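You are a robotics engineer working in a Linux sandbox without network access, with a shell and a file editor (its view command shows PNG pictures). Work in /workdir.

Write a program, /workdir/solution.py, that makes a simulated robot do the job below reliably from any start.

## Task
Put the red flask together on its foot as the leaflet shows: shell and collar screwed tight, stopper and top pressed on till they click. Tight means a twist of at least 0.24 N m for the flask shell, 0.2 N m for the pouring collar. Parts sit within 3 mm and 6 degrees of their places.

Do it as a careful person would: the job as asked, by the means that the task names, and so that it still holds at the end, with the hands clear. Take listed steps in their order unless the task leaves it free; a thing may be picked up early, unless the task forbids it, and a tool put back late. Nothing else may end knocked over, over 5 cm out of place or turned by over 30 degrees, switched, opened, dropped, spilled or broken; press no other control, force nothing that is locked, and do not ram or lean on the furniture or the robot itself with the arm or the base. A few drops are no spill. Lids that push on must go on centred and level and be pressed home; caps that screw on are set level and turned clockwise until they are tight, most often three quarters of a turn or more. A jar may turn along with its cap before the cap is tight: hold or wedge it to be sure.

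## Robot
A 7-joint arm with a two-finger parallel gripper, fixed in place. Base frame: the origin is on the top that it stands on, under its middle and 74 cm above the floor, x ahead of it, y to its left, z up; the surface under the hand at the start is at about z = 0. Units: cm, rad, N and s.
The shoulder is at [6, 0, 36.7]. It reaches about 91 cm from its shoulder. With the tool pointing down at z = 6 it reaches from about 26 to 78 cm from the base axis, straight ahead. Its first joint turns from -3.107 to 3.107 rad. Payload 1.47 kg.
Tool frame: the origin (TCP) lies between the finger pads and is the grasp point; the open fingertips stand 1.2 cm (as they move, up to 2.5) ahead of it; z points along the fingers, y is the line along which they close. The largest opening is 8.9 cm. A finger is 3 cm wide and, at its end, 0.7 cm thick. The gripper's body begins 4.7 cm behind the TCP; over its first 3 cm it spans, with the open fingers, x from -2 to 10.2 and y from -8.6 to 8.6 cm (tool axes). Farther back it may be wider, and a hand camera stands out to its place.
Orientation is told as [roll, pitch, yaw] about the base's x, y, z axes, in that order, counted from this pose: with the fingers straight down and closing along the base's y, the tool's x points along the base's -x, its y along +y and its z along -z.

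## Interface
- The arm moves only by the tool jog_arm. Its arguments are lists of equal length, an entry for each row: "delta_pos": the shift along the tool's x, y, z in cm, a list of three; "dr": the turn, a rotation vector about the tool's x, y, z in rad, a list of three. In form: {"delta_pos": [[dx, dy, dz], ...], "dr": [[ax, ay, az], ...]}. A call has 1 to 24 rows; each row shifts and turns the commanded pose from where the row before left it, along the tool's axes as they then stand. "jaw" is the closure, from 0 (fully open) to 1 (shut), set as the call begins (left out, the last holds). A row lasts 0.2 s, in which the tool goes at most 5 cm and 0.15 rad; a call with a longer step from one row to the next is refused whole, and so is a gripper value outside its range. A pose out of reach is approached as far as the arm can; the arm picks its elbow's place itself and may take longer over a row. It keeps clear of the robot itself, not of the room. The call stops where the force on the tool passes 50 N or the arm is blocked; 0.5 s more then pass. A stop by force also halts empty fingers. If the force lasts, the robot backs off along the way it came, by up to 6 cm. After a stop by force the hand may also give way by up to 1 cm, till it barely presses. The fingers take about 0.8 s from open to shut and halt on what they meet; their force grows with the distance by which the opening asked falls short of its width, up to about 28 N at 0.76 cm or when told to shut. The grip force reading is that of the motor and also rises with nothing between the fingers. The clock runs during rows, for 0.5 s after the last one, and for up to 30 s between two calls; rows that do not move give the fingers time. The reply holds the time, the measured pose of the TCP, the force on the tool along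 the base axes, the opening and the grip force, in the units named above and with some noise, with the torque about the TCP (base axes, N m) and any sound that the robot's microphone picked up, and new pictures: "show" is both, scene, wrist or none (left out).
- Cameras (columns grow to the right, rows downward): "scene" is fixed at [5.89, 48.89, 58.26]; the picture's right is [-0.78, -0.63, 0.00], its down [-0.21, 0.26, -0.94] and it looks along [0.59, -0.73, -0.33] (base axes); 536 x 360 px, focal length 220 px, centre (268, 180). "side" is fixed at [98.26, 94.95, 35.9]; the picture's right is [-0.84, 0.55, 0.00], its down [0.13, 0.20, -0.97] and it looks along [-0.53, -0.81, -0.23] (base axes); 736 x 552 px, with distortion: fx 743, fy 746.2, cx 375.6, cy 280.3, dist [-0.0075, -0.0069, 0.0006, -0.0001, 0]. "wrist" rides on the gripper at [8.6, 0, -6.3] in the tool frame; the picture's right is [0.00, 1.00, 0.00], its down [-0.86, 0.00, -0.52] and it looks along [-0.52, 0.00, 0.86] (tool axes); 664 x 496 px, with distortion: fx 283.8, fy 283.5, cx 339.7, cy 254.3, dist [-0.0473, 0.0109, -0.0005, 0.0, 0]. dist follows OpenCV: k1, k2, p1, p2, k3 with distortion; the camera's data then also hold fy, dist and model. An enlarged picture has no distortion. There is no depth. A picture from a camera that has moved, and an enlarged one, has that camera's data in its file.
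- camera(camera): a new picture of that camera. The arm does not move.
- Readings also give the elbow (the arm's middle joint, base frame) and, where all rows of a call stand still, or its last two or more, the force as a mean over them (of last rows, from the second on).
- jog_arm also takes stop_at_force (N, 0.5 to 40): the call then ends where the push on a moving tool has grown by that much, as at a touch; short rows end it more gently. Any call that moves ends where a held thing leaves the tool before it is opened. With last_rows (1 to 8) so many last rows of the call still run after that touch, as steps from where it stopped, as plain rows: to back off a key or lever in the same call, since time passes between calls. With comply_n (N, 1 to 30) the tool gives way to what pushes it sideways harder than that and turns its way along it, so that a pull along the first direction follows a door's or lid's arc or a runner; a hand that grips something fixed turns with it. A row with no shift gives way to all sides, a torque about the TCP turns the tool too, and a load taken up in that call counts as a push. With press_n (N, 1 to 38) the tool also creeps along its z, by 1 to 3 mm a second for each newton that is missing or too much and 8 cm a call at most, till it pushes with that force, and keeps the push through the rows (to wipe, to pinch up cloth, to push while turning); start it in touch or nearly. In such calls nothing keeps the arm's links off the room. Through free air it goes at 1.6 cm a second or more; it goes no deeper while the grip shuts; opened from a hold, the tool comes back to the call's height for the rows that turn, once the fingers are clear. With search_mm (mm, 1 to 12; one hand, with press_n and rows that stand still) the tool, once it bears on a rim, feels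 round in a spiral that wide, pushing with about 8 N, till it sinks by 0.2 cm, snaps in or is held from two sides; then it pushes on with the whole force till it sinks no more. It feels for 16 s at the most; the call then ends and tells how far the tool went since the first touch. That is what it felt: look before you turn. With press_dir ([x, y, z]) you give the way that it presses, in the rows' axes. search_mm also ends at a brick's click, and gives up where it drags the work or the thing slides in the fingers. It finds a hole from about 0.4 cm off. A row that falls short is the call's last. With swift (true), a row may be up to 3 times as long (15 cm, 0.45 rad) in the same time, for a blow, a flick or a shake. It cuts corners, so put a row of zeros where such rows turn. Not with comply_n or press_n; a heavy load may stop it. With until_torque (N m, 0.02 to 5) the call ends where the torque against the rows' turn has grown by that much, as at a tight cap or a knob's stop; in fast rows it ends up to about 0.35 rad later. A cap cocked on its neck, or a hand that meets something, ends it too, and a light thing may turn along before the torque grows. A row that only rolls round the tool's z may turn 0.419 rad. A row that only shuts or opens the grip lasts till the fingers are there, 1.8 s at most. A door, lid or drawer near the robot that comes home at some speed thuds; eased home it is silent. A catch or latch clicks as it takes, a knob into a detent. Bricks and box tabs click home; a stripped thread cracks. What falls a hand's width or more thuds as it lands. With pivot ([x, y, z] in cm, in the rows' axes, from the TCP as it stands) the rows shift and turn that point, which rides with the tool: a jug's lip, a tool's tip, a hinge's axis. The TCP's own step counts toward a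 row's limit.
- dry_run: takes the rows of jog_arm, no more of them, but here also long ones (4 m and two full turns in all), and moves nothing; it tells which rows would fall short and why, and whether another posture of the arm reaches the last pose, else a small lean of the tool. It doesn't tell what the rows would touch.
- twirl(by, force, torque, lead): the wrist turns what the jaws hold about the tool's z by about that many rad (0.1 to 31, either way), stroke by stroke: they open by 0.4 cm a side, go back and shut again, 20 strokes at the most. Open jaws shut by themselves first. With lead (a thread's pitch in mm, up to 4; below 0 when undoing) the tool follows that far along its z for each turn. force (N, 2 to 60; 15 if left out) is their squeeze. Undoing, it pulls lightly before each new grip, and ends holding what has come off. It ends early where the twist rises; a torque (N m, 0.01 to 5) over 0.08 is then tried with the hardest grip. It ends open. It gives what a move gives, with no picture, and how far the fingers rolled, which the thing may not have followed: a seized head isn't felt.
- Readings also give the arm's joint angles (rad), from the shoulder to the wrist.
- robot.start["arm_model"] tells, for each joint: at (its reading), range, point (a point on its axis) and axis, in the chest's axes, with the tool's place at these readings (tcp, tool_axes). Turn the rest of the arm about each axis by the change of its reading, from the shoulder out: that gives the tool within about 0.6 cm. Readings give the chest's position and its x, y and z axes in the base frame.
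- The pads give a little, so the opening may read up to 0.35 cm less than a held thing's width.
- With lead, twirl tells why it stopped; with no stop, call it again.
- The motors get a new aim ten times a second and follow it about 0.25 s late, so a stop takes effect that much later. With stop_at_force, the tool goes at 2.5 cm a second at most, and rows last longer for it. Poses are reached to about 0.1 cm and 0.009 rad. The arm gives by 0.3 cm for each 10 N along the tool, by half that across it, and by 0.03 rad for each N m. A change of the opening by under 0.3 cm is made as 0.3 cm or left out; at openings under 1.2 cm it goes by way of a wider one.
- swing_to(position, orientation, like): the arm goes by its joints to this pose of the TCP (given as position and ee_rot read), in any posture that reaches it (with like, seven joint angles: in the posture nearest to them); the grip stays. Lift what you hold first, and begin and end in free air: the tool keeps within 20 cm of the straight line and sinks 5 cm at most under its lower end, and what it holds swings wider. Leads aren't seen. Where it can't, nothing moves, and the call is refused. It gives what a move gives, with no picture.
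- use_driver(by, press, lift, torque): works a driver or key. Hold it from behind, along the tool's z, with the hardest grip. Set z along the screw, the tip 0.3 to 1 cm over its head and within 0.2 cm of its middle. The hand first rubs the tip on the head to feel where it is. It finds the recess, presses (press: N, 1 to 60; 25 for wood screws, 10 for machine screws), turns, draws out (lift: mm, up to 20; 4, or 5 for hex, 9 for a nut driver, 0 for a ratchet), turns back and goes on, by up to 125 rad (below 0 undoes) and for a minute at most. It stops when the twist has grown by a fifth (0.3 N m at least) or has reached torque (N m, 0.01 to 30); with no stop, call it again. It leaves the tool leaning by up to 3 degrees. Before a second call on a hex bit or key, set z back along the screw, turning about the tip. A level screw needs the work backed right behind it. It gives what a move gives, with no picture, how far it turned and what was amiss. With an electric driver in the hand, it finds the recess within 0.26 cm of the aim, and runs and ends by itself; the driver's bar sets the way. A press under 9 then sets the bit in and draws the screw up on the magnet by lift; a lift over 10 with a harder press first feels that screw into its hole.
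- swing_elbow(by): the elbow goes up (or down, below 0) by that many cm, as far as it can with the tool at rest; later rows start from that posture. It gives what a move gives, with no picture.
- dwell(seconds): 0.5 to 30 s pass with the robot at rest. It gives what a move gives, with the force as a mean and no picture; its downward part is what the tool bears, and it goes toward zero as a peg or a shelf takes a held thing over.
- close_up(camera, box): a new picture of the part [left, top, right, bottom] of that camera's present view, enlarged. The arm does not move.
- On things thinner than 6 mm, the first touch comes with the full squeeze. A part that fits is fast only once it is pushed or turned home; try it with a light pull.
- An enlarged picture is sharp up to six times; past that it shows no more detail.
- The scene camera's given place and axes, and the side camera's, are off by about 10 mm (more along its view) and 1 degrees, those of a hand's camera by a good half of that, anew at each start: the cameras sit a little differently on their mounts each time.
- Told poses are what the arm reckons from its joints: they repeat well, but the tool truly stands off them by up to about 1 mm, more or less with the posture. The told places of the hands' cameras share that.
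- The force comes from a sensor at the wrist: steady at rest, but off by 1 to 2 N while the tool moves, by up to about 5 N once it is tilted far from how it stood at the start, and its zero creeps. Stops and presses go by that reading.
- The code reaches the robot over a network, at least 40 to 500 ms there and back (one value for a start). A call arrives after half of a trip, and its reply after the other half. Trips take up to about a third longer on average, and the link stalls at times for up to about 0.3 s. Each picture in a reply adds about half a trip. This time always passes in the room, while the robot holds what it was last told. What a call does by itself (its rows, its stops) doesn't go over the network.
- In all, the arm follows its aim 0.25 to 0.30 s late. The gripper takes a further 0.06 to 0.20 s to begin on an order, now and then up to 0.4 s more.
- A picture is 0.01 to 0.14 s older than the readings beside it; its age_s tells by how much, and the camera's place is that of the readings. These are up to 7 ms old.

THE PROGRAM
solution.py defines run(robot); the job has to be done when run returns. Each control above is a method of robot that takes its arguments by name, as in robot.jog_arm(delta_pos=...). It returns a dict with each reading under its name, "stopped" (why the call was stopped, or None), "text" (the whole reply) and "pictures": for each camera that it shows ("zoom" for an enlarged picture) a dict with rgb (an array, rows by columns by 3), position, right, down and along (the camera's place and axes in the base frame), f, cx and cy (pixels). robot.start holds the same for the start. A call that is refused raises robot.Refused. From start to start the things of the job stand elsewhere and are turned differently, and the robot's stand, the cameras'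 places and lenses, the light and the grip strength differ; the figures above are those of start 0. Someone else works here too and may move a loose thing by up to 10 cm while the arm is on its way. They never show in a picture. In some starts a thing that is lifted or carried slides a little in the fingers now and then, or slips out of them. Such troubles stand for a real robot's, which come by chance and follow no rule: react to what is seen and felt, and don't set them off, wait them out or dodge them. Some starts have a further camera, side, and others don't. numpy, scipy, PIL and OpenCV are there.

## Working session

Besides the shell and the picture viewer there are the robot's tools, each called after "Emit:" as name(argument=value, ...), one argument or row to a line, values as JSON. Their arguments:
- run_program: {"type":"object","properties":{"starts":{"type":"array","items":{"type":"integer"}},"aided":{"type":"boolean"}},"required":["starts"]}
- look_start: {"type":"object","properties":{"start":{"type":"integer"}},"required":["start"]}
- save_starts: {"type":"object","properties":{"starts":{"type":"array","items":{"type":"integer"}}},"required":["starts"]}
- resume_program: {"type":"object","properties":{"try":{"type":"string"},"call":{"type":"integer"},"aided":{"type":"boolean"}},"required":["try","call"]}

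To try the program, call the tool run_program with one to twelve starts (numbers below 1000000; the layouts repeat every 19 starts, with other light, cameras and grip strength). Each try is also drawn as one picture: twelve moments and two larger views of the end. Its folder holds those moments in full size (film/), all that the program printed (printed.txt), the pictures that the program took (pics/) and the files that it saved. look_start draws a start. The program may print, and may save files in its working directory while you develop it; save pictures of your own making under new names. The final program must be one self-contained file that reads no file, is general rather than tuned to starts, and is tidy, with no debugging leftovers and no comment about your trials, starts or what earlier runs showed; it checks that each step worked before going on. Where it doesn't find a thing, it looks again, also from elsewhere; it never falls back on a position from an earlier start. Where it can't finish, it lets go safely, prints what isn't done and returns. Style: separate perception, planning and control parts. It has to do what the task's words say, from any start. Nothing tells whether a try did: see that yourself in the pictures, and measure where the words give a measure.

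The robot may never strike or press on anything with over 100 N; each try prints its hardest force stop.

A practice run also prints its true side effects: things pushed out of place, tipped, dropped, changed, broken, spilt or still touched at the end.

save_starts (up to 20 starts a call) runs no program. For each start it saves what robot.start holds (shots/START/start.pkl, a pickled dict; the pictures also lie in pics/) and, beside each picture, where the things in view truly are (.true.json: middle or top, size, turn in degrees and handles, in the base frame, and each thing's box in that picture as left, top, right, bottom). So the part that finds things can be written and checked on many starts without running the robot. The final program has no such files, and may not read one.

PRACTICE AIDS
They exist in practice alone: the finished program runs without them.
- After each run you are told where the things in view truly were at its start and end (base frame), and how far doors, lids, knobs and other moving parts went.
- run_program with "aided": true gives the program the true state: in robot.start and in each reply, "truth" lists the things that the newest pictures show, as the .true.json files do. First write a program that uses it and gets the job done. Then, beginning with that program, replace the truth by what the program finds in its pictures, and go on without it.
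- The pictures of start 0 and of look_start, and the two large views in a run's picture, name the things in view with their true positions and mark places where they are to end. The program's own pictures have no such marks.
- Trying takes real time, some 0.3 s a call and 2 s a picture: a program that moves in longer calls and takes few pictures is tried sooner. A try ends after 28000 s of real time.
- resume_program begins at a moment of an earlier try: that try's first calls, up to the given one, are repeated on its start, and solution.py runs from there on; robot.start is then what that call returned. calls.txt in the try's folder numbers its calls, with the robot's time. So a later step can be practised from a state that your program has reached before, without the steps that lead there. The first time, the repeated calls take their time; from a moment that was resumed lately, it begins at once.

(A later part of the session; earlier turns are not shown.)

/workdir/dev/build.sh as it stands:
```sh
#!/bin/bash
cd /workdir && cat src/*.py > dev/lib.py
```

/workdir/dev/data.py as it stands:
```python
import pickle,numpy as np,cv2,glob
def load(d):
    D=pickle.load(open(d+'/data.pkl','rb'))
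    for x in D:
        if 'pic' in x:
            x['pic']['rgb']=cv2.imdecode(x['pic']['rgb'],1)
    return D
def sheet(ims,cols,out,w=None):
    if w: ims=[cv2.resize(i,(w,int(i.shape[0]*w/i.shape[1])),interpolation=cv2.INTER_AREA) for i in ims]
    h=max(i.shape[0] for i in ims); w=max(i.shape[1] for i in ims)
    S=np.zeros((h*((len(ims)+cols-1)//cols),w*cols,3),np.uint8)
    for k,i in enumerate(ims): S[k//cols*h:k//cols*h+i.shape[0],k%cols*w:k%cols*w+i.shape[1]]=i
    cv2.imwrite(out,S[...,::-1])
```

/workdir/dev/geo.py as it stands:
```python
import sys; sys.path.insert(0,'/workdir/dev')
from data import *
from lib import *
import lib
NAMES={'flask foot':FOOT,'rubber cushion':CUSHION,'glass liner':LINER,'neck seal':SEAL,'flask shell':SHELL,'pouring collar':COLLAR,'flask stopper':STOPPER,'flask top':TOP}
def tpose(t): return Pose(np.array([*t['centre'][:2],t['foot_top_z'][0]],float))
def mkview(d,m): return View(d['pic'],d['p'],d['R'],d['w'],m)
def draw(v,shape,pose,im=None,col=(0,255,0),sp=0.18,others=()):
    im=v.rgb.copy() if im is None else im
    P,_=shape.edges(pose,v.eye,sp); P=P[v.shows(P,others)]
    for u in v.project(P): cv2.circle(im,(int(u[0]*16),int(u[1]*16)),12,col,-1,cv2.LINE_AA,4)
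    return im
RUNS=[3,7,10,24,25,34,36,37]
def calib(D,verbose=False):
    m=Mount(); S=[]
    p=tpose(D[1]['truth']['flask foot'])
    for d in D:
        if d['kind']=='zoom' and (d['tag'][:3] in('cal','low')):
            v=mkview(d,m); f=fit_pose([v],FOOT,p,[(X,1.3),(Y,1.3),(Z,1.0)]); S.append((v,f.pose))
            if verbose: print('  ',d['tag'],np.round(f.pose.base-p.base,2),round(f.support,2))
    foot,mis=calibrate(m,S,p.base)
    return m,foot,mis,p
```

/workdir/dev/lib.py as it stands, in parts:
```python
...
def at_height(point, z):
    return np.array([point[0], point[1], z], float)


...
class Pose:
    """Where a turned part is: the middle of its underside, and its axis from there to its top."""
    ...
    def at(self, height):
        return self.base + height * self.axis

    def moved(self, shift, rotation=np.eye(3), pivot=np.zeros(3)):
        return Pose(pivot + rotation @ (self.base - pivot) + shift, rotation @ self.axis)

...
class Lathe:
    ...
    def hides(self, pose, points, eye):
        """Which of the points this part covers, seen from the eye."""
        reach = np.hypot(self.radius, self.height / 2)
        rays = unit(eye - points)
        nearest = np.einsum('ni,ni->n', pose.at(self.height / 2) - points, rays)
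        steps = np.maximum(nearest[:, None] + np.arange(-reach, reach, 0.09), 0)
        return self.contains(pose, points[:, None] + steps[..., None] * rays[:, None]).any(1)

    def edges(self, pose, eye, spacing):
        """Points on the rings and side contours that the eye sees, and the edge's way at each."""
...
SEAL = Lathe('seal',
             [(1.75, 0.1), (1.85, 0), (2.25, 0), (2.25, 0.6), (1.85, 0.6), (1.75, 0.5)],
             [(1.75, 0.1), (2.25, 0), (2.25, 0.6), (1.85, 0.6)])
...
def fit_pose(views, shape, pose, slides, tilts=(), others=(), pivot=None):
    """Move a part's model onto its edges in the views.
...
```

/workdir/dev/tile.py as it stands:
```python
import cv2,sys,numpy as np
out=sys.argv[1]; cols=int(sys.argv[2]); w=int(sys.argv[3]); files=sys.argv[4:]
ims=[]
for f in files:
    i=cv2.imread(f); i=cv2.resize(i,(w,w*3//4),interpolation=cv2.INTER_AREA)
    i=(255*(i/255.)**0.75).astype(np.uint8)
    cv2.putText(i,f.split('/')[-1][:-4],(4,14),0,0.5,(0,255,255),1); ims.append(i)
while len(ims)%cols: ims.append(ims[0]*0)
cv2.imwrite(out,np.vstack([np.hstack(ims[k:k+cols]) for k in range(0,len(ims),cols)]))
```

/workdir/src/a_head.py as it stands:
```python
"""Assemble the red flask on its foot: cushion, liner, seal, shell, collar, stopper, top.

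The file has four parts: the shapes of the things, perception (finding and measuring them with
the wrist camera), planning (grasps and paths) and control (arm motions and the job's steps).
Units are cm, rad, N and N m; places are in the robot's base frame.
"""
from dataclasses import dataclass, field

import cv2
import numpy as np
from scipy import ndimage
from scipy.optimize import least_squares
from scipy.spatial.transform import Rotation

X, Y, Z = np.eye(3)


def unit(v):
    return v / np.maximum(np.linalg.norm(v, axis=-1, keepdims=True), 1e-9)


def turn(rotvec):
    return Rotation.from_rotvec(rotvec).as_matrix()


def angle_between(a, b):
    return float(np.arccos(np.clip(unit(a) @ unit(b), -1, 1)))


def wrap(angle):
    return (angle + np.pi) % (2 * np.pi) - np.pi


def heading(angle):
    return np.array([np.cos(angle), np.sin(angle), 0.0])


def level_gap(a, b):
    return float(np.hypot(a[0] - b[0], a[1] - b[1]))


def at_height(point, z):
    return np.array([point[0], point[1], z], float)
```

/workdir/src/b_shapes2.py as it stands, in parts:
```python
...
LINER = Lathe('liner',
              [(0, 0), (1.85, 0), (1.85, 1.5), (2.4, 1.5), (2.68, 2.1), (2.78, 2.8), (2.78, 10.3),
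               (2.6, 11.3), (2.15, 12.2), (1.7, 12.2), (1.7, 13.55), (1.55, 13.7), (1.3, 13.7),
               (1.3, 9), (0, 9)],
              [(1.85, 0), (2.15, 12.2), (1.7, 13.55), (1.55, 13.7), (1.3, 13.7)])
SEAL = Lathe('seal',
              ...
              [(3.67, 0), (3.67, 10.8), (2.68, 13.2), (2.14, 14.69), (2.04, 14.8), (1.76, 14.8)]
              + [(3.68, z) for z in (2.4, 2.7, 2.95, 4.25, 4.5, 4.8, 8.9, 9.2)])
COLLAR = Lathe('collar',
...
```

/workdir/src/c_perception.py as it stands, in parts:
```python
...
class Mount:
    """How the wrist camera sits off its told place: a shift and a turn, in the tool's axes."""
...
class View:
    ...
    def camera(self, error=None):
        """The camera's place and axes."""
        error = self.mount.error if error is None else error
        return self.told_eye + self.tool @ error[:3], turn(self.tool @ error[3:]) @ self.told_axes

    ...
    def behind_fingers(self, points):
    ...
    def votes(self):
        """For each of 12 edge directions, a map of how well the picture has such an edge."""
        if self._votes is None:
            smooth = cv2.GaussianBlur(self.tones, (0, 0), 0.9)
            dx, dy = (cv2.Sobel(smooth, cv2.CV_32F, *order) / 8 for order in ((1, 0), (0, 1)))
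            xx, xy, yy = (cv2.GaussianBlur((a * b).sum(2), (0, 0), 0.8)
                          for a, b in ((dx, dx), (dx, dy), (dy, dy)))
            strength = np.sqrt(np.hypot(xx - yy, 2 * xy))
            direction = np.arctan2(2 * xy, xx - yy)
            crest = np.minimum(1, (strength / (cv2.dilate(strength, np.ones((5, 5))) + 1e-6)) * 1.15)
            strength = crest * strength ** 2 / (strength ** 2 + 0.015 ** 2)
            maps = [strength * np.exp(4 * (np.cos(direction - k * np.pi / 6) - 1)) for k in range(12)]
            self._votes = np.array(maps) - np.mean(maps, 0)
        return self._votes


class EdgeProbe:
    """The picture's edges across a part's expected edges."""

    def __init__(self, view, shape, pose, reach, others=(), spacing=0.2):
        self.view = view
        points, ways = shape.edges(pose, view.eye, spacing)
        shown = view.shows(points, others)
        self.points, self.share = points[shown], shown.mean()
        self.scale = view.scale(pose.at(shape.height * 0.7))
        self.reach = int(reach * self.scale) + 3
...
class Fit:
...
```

```bash
cd /workdir && python3 - <<'E'
s=open('src/b_shapes2.py').read()
s=s.replace("[(3.68, z) for z in (2.4, 2.7, 2.95, 4.25, 4.5, 4.8, 8.9, 9.2)]","[(3.69, z) for z in (2.3, 4.8, 8.85, 9.2)]")
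s=s.replace("[(0, 0), (1.85, 0), (1.85, 1.5), (2.4, 1.5), (2.68, 2.1), (2.78, 2.8), (2.78, 10.3),\n               (2.6, 11.3),","[(0, 0), (1.77, 0), (1.85, 1.5), (2.37, 1.5), (2.66, 2.1), (2.79, 2.8), (2.79, 10.3),\n               (2.61, 11.3),").replace("[(1.85, 0), (2.15, 12.2)","[(1.77, 0), (2.15, 12.2)")
open('src/b_shapes2.py','w').write(s)
s=open('src/c_perception.py').read()
s=s.replace('''            maps = [strength * np.exp(4 * (np.cos(direction - k * np.pi / 6) - 1)) for k in range(12)]
            self._votes = np.array(maps) - np.mean(maps, 0)
        return self._votes
''','''            maps = [strength * np.exp(4 * (np.cos(direction - k * np.pi / 6) - 1)) for k in range(12)]
            self._votes = (np.array(maps) - np.mean(maps, 0)) * self.open_sight
        return self._votes

    @cached_property
    def open_sight(self):
        """Mask of the pixels that show the room and not the fingers."""
        eye, axes = self.camera()
        u, v = np.meshgrid(*[np.arange(2, size, 4) for size in self.size])
        rays = np.stack([*((np.stack([u, v], -1) - self.centre) / self.focal).T, np.ones(u.T.shape)]).T
        mask = ~self.behind_fingers(eye + 50 * rays.reshape(-1, 3) @ axes.T).reshape(u.shape)
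        mask = cv2.resize(mask.astype(np.float32), tuple(self.size), interpolation=cv2.INTER_NEAREST)
        return cv2.erode(mask, np.ones((5, 5)), borderType=cv2.BORDER_CONSTANT, borderValue=0)
''')
s+='''
def sweep(view, shape, pose, shifts, others=()):
    """Edge score of a part, and the share of it in sight, at each level shift from a pose."""
    eye, axes = view.camera()
    local = (pose.at(shape.height / 2) - eye) @ axes
    if local[2] < 5 or (np.abs(local[:2]) - 9 > local[2] * view.size / 2 / view.focal).any():
        return np.zeros((2, len(shifts)))
    points, ways = shape.edges(pose, eye, 0.35 + 0.1 * shape.radius)
    count = len(points)
    for other, other_pose in others:
        free = ~other.hides(other_pose, points, eye)
        points, ways = points[free], ways[free]
    normals = view.normals(points, ways)
    bins = np.round(np.arctan2(normals[:, 1], normals[:, 0]) * 12 / np.pi).astype(int) % 12
    x, y, z = np.float32((points - eye) @ axes).T[:, :, None] + np.float32(shifts @ axes).T[:, None]
    z = np.maximum(z, 1)
    u = np.clip(x / z * view.focal[0] + (view.centre[0] + 0.5), 0, view.size[0] - 1).astype(int)
    v = np.clip(y / z * view.focal[1] + (view.centre[1] + 0.5), 0, view.size[1] - 1).astype(int)
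    seen = view.open_sight[v, u].sum(0)
    return np.array([view.votes()[bins[:, None], v, u].sum(0) / np.maximum(seen, 0.6 * count),
                     seen / count])


def search(views, shape, pose, span, slack, others=(), count=5):
    """The best places for a part within span of a pose, level with it, as a list of fits.

    slack is how far the views may disagree about a place.
    """
    cell, side = 0.2, 30
    tiles = int(np.ceil(2 * span / (cell * side)))
    ticks = (np.arange(side) - (side - 1) / 2) * cell
    shifts = np.array([(x, y, 0) for x in ticks for y in ticks])
    middles = (np.arange(tiles) - (tiles - 1) / 2) * cell * side
    total, weight = np.zeros((2, tiles * side, tiles * side))
    for view in views:
        score, share = np.block([[sweep(view, shape, pose.moved([x, y, 0]), shifts, others)
                                  .reshape(2, side, side) for y in middles] for x in middles])
        score = ndimage.maximum_filter(score, 2 * int(slack / cell) + 1)
        total += ndimage.uniform_filter(score, 2 * int(slack / cell / 2) + 1) * share
        weight += share
    total /= weight + 0.15 * (len(views) - 1) + 1e-3
    fits = []
    for _ in range(count):
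        i, j = np.unravel_index(total.argmax(), total.shape)
        shift = (np.array([i, j]) - (tiles * side - 1) / 2) * cell
        fits.append(Fit(pose.moved([*shift, 0]), float(total[i, j])))
        total[max(i - 12, 0):i + 13, max(j - 12, 0):j + 13] = -1
    return fits

'''
open('src/c_perception.py','w').write(s)
E
sed -i 's/^from dataclasses import dataclass, field/from dataclasses import dataclass, field\nfrom functools import cached_property/' src/a_head.py; dev/build.sh; cd dev; cat > t6.py <<'E'
from geo import *
import time
for s in map(int,sys.argv[1:]):
    D=load(f'/workdir/runs/017_start{s}'); m=Mount()
    V=[mkview(d,m) for d in D if d['kind']=='wide' and d['tag'][:4]=='look']
    T=D[1]['truth']; t=time.time(); print('start',s)
    for n,sh in NAMES.items():
        p=tpose(T[n]); F=search(V,sh,Pose(np.array([50,8,p.base[2]])),36,0.45,count=4)
        out=''
        for f in F:
            near=min(NAMES,key=lambda k:level_gap(T[k]['centre'],f.pose.base)); g=level_gap(T[near]['centre'],f.pose.base)
            out+=' %.2f:%-14s'%(f.support,(('*' if near==n else '')+NAMES[near].name+'%.1f'%g) if g<4 else str(np.round(f.pose.base[:2])))
        print('  %-8s'%sh.name,out)
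    print(time.time()-t)
E
export OMP_NUM_THREADS=1; python3 t6.py 3 7 > /tmp/o1 & python3 t6.py 10 34; wait; cat /tmp/o1
```

```text
start 10
  foot      0.35:*foot0.8       0.27:collar1.0      0.22:cushion1.7     0.22:seal0.5       
  cushion   0.45:seal0.9        0.42:*cushion1.1    0.32:collar1.0      0.27:stopper1.0    
  liner     0.32:*liner0.8      0.18:collar0.6      0.18:cushion2.1     0.17:[75.  7.]     
  seal      0.52:*seal0.5       0.39:cushion0.7     0.35:collar1.0      0.30:stopper1.2    
  shell     0.40:*shell0.4      0.17:collar0.4      0.14:*shell2.2      0.11:[86.  7.]     
  collar    0.45:*collar0.8     0.34:seal1.1        0.32:cushion1.1     0.20:foot1.0       
  stopper   0.46:*stopper0.8    0.41:collar0.6      0.34:seal1.4        0.30:cushion1.4    
  top       0.52:*top0.8        0.31:collar0.4      0.28:foot1.2        0.21:[ 40. -12.]   
17.658504724502563
start 34
  foot      0.40:*foot0.7       0.26:cushion0.7     0.24:collar0.8      0.22:seal1.1       
  cushion   0.44:*cushion0.8    0.44:seal0.9        0.31:collar0.6      0.30:foot0.8       
  liner     0.28:*liner0.3      0.18:cushion2.4     0.17:[50. 16.]      0.16:top1.7        
  seal      0.52:*seal0.9       0.39:cushion0.9     0.32:collar0.4      0.30:foot0.6       
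  shell     0.43:*shell0.5      0.14:collar0.6      0.13:*shell3.0      0.12:[ 80. -11.]   
  collar    0.43:*collar0.6     0.33:seal0.8        0.32:cushion0.9     0.26:foot0.9       
  stopper   0.42:*stopper0.7    0.39:seal1.4        0.35:collar0.4      0.29:cushion1.3    
  top       0.49:*top0.8        0.32:foot1.5        0.30:collar1.2      0.25:cushion1.1    
15.028569221496582
start 3
  foot      0.40:*foot0.2       0.28:collar0.5      0.25:cushion0.4     0.21:seal0.5       
  cushion   0.45:seal0.6        0.42:*cushion0.1    0.34:collar0.6      0.27:foot0.1       
  liner     0.30:*liner0.4      0.25:collar1.3      0.17:[44. 22.]      0.16:cushion2.0    
  seal      0.49:*seal0.6       0.38:collar0.6      0.37:cushion0.4     0.30:foot0.3       
  shell     0.42:*shell0.6      0.18:collar1.4      0.14:*shell2.8      0.14:[44. 22.]     
  collar    0.46:*collar0.6     0.33:seal0.2        0.32:cushion0.1     0.23:foot0.5       
  stopper   0.45:*stopper0.4    0.40:collar0.5      0.37:seal0.6        0.29:cushion0.5    
  top       0.50:*top0.4        0.31:collar0.4      0.30:foot1.0        0.21:cushion2.1    
14.911860466003418
start 7
  foot      0.38:*foot0.8       0.22:seal1.5        0.22:collar1.1      0.21:cushion0.6    
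  cushion   0.44:seal1.4        0.40:*cushion1.0    0.32:collar0.1      0.25:foot0.7       
  liner     0.26:*liner0.3      0.20:collar2.1      0.15:cushion2.0     0.15:seal3.2       
  seal      0.51:*seal1.3       0.37:cushion1.3     0.32:collar0.3      0.27:foot0.7       
  shell     0.38:*shell0.2      0.17:*shell2.8      0.13:collar2.1      0.12:[45. 23.]     
  collar    0.42:*collar0.7     0.35:seal1.0        0.27:cushion1.0     0.21:foot1.1       
  stopper   0.40:collar0.9      0.38:seal0.5        0.29:cushion0.8     0.29:*stopper3.1   
  top       0.45:*top1.1        0.34:foot1.2        0.29:collar1.3      0.20:[ 46. -17.]   
15.882519960403442
```

```bash
cd /workdir && cat runs/0{05,06,07,08,09,10,11,12,13,14,16}_*/printed.txt | grep -oE "\['[^]]*\]|\[\"[^]]*\]" | sed -E 's/-?[0-9]+(\.[0-9]+)?/N/g' | sort | uniq -c | sort -rn | cut -c1-420 | head -40; python3 - <<'E'
import pickle
s=pickle.load(open('shots/3/start.pkl','rb')); print(s.keys()); print(s['text'][:900]); print(s['arm_model'])
E
```

```text
     92 ["stopped in row N: the force on the tool changed by as much as was asked; the commanded pose now lies on the row's line, as far along as the tool got"]
     89 ['mean force: [N, N, N]
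      3 ['N times; it has an f, cx and cy of its own']
      2 ['heard: snap']
      1 ['wrist_torque']
      1 ['width']
      1 ['stopped', 'text', 'clock', 'position', 'ee_rot', 'ft_force', 'mean force', 'wrist_torque', 'width', 'gripper_force', 'joint angles', 'elbow', 'chest position', 'chest axes', 'truth', 'pictures']
      1 ['stopped in row N: the torque grew by the amount asked; the commanded pose is now the measured one']
      1 ['stopped in row N: the held thing left the tool; the commanded pose is now the measured one']
      1 ['position']
      1 ['joint angles']
      1 ['heard: thud', 'stopped in row N: the held thing left the tool; the commanded pose is now the measured one']
      1 ['gripper_force']
      1 ['ft_force']
      1 ['ee_rot']
      1 ['clock']
      1 ["run"]
dict_keys(['stopped', 'text', 'clock', 'position', 'ee_rot', 'ft_force', 'wrist_torque', 'width', 'gripper_force', 'joint angles', 'elbow', 'chest position', 'chest axes', 'pictures', 'arm_model'])
clock: 0.0
position: [36.47, 34.75, 26.82]
ee_rot: [0.0, 0.0, 0.0]
ft_force: [0.0, 0.0, 0.0]
wrist_torque: [0.0, 0.0, 0.0]
width: 8.88
gripper_force: 0.1
joint angles: [0.749, 0.044, 0.103, 2.168, -0.005, 0.932, -2.286]
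elbow: [10.42, 4.79, 65.69]
chest position: [0.0, 0.01, 36.68]
chest axes: [[1.0, -0.0002, 0.0], [0.0002, 1.0, 0.0], [0.0, 0.0, 1.0]]
{'at': [0.74875, 0.04346, 0.10332, 2.1677, -0.00559, 0.93113, -2.28708], 'range': [[-3.05433, 3.05433], [-2.02458, 2.05949], [-3.05433, 3.05433], [-0.05236, 3.15905], [-3.05433, 3.05433], [-1.65806, 3.10669], [-3.05433, 3.05433]], 'point': [[6.0, 0.0, 0.0], [6.0, 0.0, 0.0], [6.93, 0.87, 29.28], [10.38, 4.81, 29.05], [31.47, 29.01, 14.81], [31.47, 29.01, 14.81], [36.46, 34.75, 5.1]], 'axis': [[0.0, 0.0, 1.0], [-0.6808, 0.7325, 0.0], [0.0318, 0.0296, 0.9991], [-0.7526, 0.6585, 0.0045], [0.5261, 0.6054, -0.5973], [-0.7548, 0.656, 0.0], [-0.0003, -0.0004, -1.0]], 'slides': [False, False, False, False, False, False, False], 'tcp': [36.45, 34.74, -9.87], 'tool_axes': [[-1.0, -0.0009, 0.0003], [-0.0009, 1.0, -0.0004], [-0.0003, -0.0004, -1.0]]}
```

```bash
cd /workdir && grep -E "twirl|down|PRESS" runs/016_start{8,10,11}/printed.txt | cut -c18-420; python3 dev/tile.py /tmp/a.png 3 664 runs/016_start13/pics/*side.png runs/017_start3/pics/*side.png
```

```text
rinted.txt:[67] seal down: t=75.3 p=[48.98, 19.02, 18.49] e=[0.002, 0.0, -0.787] F=[0.1, 0.1, -0.2] T=[-0.03, 0.02, 0.0] w=4.48 g=1.9 j7=-1.874 ["stopped in row 20: the force on the tool changed by as much as was asked; the commanded pose now lies on the row's line, as far along as the tool got"]
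rinted.txt:   PRESS [(19.86, 2.8), (19.85, 6.3), (19.47, 4.1), (19.44, 7.9), (19.41, 10.6), (19.33, 12.7), (19.17, 13.1), (19.12, 16.1), (19.07, 18.4), (19.01, 22.0), (18.97, 24.5), (18.93, 27.3), (18.85, 30.1)] lat [0.6 1. ]
rinted.txt:[107] shell down: t=123.3 p=[48.76, 19.01, 19.93] e=[0.0, 0.0, -0.785] F=[0.8, -0.4, 0.2] T=[-0.07, -0.02, -0.03] w=4.28 g=27.5 j7=-1.885 ["stopped in row 6: the force on the tool changed by as much as was asked; the commanded pose now lies on the row's line, as far along as the tool got"]
rinted.txt:[110] twirl: t=200.7 p=[49.02, 18.87, 19.01] e=[0.002, -0.007, -2.368] F=[0.0, 0.2, -0.2] T=[-0.05, 0.0, 0.0] w=6.4 g=0.2 j7=-0.305 ['mean force: [0.15, 0.32, -0.17]', 'fingers rolled: 13.753', 'strokes: 7', 'stopped: the twist at the wrist rose to the torque asked for']
rinted.txt:[130] collar down: t=224.9 p=[48.94, 18.85, 20.79] e=[0.0, -0.002, -0.787] F=[1.0, -0.6, 0.6] T=[-0.07, -0.03, 0.02] w=5.08 g=27.4 j7=-1.883 ["stopped in row 13: the force on the tool changed by as much as was asked; the commanded pose now lies on the row's line, as far along as the tool got"]
rinted.txt:[133] twirl: t=299.1 p=[49.0, 18.86, 20.0] e=[0.002, -0.002, -2.866] F=[0.3, 0.3, 0.0] T=[-0.05, 0.05, 0.0] w=6.4 g=0.0 j7=0.176 ['mean force: [0.23, 0.32, -0.11]', 'fingers rolled: 14.224', 'strokes: 7', 'stopped: the twist at the wrist rose to the torque asked for']
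rinted.txt:[153] stopper down: t=324.1 p=[48.97, 18.98, 22.0] e=[0.0, 0.004, -0.787] F=[-0.2, 0.3, 0.3] T=[-0.05, 0.04, 0.0] w=3.4 g=27.5 j7=-1.883 ["stopped in row 15: the force on the tool changed by as much as was asked; the commanded pose now lies on the row's line, as far along as the tool got"]
rinted.txt:   PRESS [(23.47, 2.8), (23.46, 8.2), (23.44, 11.0), (23.43, 14.4), (23.42, 19.3), (23.4, 21.7), (23.32, 25.0), 'snap'] lat [-4.6  0. ]
rinted.txt:[183] top down: t=361.6 p=[49.03, 18.98, 21.2] e=[0.0, 0.003, -0.787] F=[0.1, -0.1, 0.1] T=[-0.04, 0.03, 0.0] w=5.88 g=28.0 j7=-1.869 ["stopped in row 24: the force on the tool changed by as much as was asked; the commanded pose now lies on the row's line, as far along as the tool got"]
rinted.txt:   PRESS [(24.46, 2.1), (24.43, 7.3), (24.42, 10.3), (24.31, 12.3), 'snap'] lat [-1.1 -0.1]
printed.txt:[72] seal down: t=92.5 p=[52.59, 15.36, 19.18] e=[-0.002, 0.0, -0.789] F=[0.2, 0.2, -0.1] T=[-0.02, 0.04, 0.01] w=4.53 g=2.8 j7=-1.97 ["stopped in row 18: the force on the tool changed by as much as was asked; the commanded pose now lies on the row's line, as far along as the tool got"]
printed.txt:   PRESS [(20.6, 2.5), (20.59, 5.5), (20.25, 4.4), (20.05, 5.2), (19.85, 6.3), (19.52, 4.2), (19.37, 5.5), (19.16, 5.9), (19.11, 9.9), (18.98, 10.5), (18.71, 10.3), (18.56, 11.1), (18.51, 15.1)] lat [-0.4 -0.2]
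printed.txt:[111] shell down: t=144.9 p=[52.55, 15.35, 19.9] e=[-0.002, -0.002, -0.787] F=[-0.2, 0.0, 0.5] T=[-0.02, 0.03, 0.01] w=4.28 g=27.3 j7=-1.976 ["stopped in row 6: the force on the tool changed by as much as was asked; the commanded pose now lies on the row's line, as far along as the tool got"]
printed.txt:[114] twirl: t=223.6 p=[52.45, 15.38, 19.04] e=[0.005, 0.001, 2.747] F=[0.5, 0.2, -0.1] T=[-0.03, 0.07, 0.01] w=6.4 g=0.1 j7=0.73 ['mean force: [0.32, 0.07, 0.02]', 'fingers rolled: 13.456', 'strokes: 7', 'stopped: the twist at the wrist rose to the torque asked for']
printed.txt:[134] collar down: t=250.2 p=[52.51, 15.3, 21.01] e=[0.0, -0.004, -0.787] F=[0.2, 0.1, -2.4] T=[-0.02, 0.03, 0.01] w=5.08 g=28.0 j7=-1.981 ["stopped in row 12: the force on the tool changed by as much as was asked; the commanded pose now lies on the row's line, as far along as the tool got"]
printed.txt:[137] twirl: t=326.1 p=[52.49, 15.44, 19.91] e=[0.019, 0.007, 2.873] F=[0.5, 0.4, 0.3] T=[-0.06, 0.08, 0.03] w=6.4 g=0.1 j7=0.511 ['mean force: [0.54, 0.28, 0.28]', 'fingers rolled: 14.434', 'strokes: 7', 'stopped: the twist at the wrist rose to the torque asked for']
printed.txt:[158] stopper down: t=356.2 p=[52.36, 15.44, 21.97] e=[0.0, 0.002, -0.791] F=[0.4, 0.0, 1.3] T=[-0.02, 0.06, 0.02] w=3.4 g=27.6 j7=-2.093 ["stopped in row 16: the force on the tool changed by as much as was asked; the commanded pose now lies on the row's line, as far along as the tool got"]
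printed.txt:   PRESS [(23.47, 2.9), (23.44, 8.1), (23.35, 9.9), 'snap'] lat [-2.7  1.4]
printed.txt:[184] top down: t=395.4 p=[52.51, 15.36, 21.18] e=[-0.002, 0.002, -0.79] F=[0.5, -0.5, 1.3] T=[-0.02, 0.01, 0.03] w=5.88 g=27.8 j7=-2.087 ["stopped in row 24: the force on the tool changed by as much as was asked; the commanded pose now lies on the row's line, as far along as the tool got"]
printed.txt:   PRESS [(24.46, 3.0), (24.48, 6.0), (24.45, 10.4), (24.44, 13.4), (24.42, 16.4), (24.4, 19.0), (24.3, 22.1), 'snap'] lat [-1.7 -0.7]
printed.txt:[67] seal down: t=91.5 p=[49.01, 11.93, 18.38] e=[0.002, 0.004, -0.787] F=[-0.2, -0.2, -0.2] T=[0.02, -0.02, 0.0] w=4.45 g=0.6 j7=-2.051 ["stopped in row 20: the force on the tool changed by as much as was asked; the commanded pose now lies on the row's line, as far along as the tool got"]
printed.txt:   PRESS [(19.78, 2.4), (19.77, 6.4), (19.56, 8.2), (19.49, 9.6), (19.28, 10.4), (18.98, 10.0), (18.83, 10.2), (18.56, 10.4), (18.54, 14.2)] lat [-0.7 -0.2]
printed.txt:[103] shell down: t=140.9 p=[48.6, 12.12, 20.04] e=[0.004, 0.005, -0.785] F=[-0.2, -0.6, -2.7] T=[0.0, -0.1, 0.01] w=4.29 g=27.3 j7=-2.063 ["stopped in row 5: the force on the tool changed by as much as was asked; the commanded pose now lies on the row's line, as far along as the tool got"]
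printed.txt:[106] twirl: t=222.3 p=[49.07, 11.82, 19.22] e=[0.004, -0.004, -2.691] F=[-0.2, -0.4, 0.0] T=[0.06, -0.03, 0.0] w=6.37 g=0.1 j7=-0.155 ['mean force: [-0.19, -0.41, 0.29]', 'fingers rolled: 13.666', 'strokes: 7', 'stopped: the twist at the wrist rose to the torque asked for']
printed.txt:[126] collar down: t=248.0 p=[49.06, 11.89, 21.24] e=[-0.002, 0.0, -0.787] F=[-0.3, -0.5, 0.3] T=[0.04, -0.01, -0.01] w=5.09 g=27.9 j7=-2.07 ["stopped in row 11: the force on the tool changed by as much as was asked; the commanded pose now lies on the row's line, as far along as the tool got"]
printed.txt:[129] twirl: t=322.8 p=[48.99, 11.82, 19.76] e=[-0.005, -0.009, 2.722] F=[-0.4, -0.5, 0.1] T=[0.06, -0.07, -0.01] w=6.37 g=0.0 j7=0.682 ['mean force: [-0.35, -0.49, 0.21]', 'fingers rolled: 14.678', 'strokes: 7', 'stopped: the twist at the wrist rose to the torque asked for']
printed.txt:[150] stopper down: t=352.4 p=[48.87, 11.87, 22.06] e=[0.0, 0.0, -0.789] F=[0.6, -0.4, 0.4] T=[0.0, -0.02, 0.0] w=3.39 g=27.9 j7=-2.08 ["stopped in row 15: the force on the tool changed by as much as was asked; the commanded pose now lies on the row's line, as far along as the tool got"]
printed.txt:   PRESS [(23.48, 3.4), (23.49, 7.8), (23.47, 10.5), (23.46, 14.4), (23.35, 17.6), 'snap'] lat [-4.3  0.6]
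printed.txt:[179] top down: t=395.6 p=[49.18, 11.69, 21.2] e=[0.002, 0.0, -0.789] F=[-0.3, -0.3, 1.2] T=[0.03, -0.03, -0.01] w=5.89 g=27.5 j7=-2.079 ["stopped in row 24: the force on the tool changed by as much as was asked; the commanded pose now lies on the row's line, as far along as the tool got"]
printed.txt:   PRESS [(24.49, 2.7), (24.46, 7.8), (24.46, 9.9), (24.36, 11.5), 'snap'] lat [ 0.3 -2.1]
```

View /tmp/a.png

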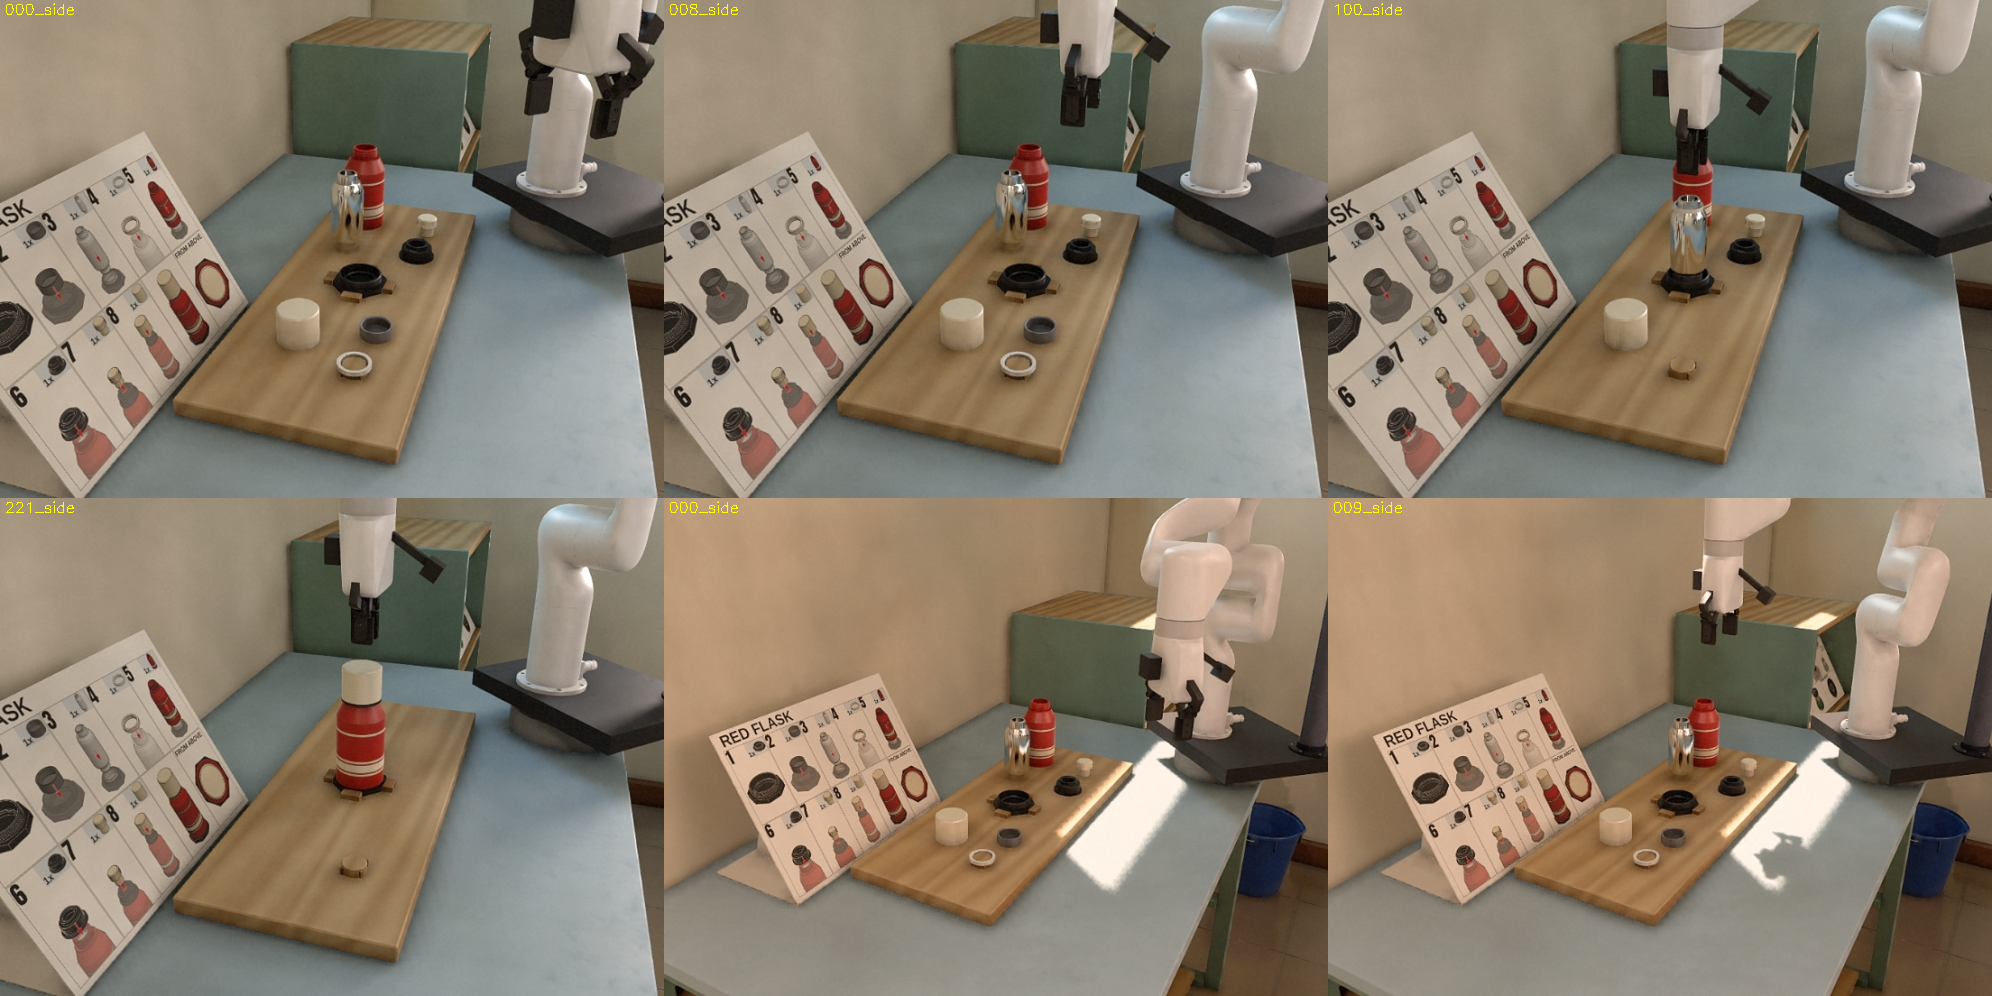

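```bash
cd /workdir/dev && cat > t7.py <<'E'
from geo import *
M=pickle.load(open('mounts.pkl','rb')); C={}
for s in map(int,sys.argv[1:]):
    D=load(f'/workdir/runs/017_start{s}'); m=Mount(); m.error=M[s]
    for d in D:
        if d['kind']!='zoom' or d['tag'][:2]=='at' or d['tag'] in('cal1','cal2','low'): continue
        n=d['tag'].split(' ',1)[1] if ' ' in d['tag'] else 'flask foot'
        v=mkview(d,m); p=tpose(d['truth'][n])
        for k,sh in NAMES.items():
            q=Pose(at_height(p.base,3.4 if sh is SEAL else 2.4))
            f=fit_pose([v],sh,q,[(X,2.5),(Y,2.5)])
            C.setdefault((NAMES[n].name,sh.name),[]).append(f.support)
for a in NAMES.values(): print('%-8s'%a.name,' '.join(('[%.2f]'%min(C[a.name,b.name]) if a is b else ' %.2f '%max(C[a.name,b.name])) for b in NAMES.values()))
E
export OMP_NUM_THREADS=1; python3 t7.py 3 7 24 25 > /tmp/o1 & python3 t7.py 10 34 36 37; wait; cat /tmp/o1
```

```text
foot     [0.64]  0.37   0.36   0.34   0.29   0.35   0.30   0.43 
cushion   0.22  [0.61]  0.38   0.34   0.24   0.29   0.31   0.23 
liner     0.17   0.17  [0.61]  0.18   0.14   0.16   0.18   0.25 
seal      0.22   0.32   0.36  [0.70]  0.20   0.28   0.36   0.24 
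shell     0.19   0.18   0.26   0.18  [0.57]  0.18   0.20   0.23 
collar    0.25   0.31   0.47   0.35   0.27  [0.70]  0.37   0.33 
stopper   0.23   0.26   0.26   0.32   0.18   0.24  [0.63]  0.21 
top       0.13   0.16   0.41   0.16   0.27   0.19   0.15  [0.57]
foot     [0.62]  0.36   0.35   0.34   0.29   0.34   0.28   0.44 
cushion   0.21  [0.68]  0.38   0.34   0.22   0.25   0.34   0.25 
liner     0.15   0.16  [0.62]  0.19   0.14   0.17   0.18   0.25 
seal      0.22   0.33   0.38  [0.70]  0.20   0.28   0.35   0.27 
shell     0.18   0.19   0.25   0.19  [0.66]  0.18   0.20   0.25 
collar    0.23   0.29   0.48   0.35   0.24  [0.73]  0.33   0.33 
stopper   0.13   0.22   0.22   0.20   0.20   0.21  [0.68]  0.13 
top       0.12   0.16   0.39   0.17   0.24   0.19   0.16  [0.71]
```

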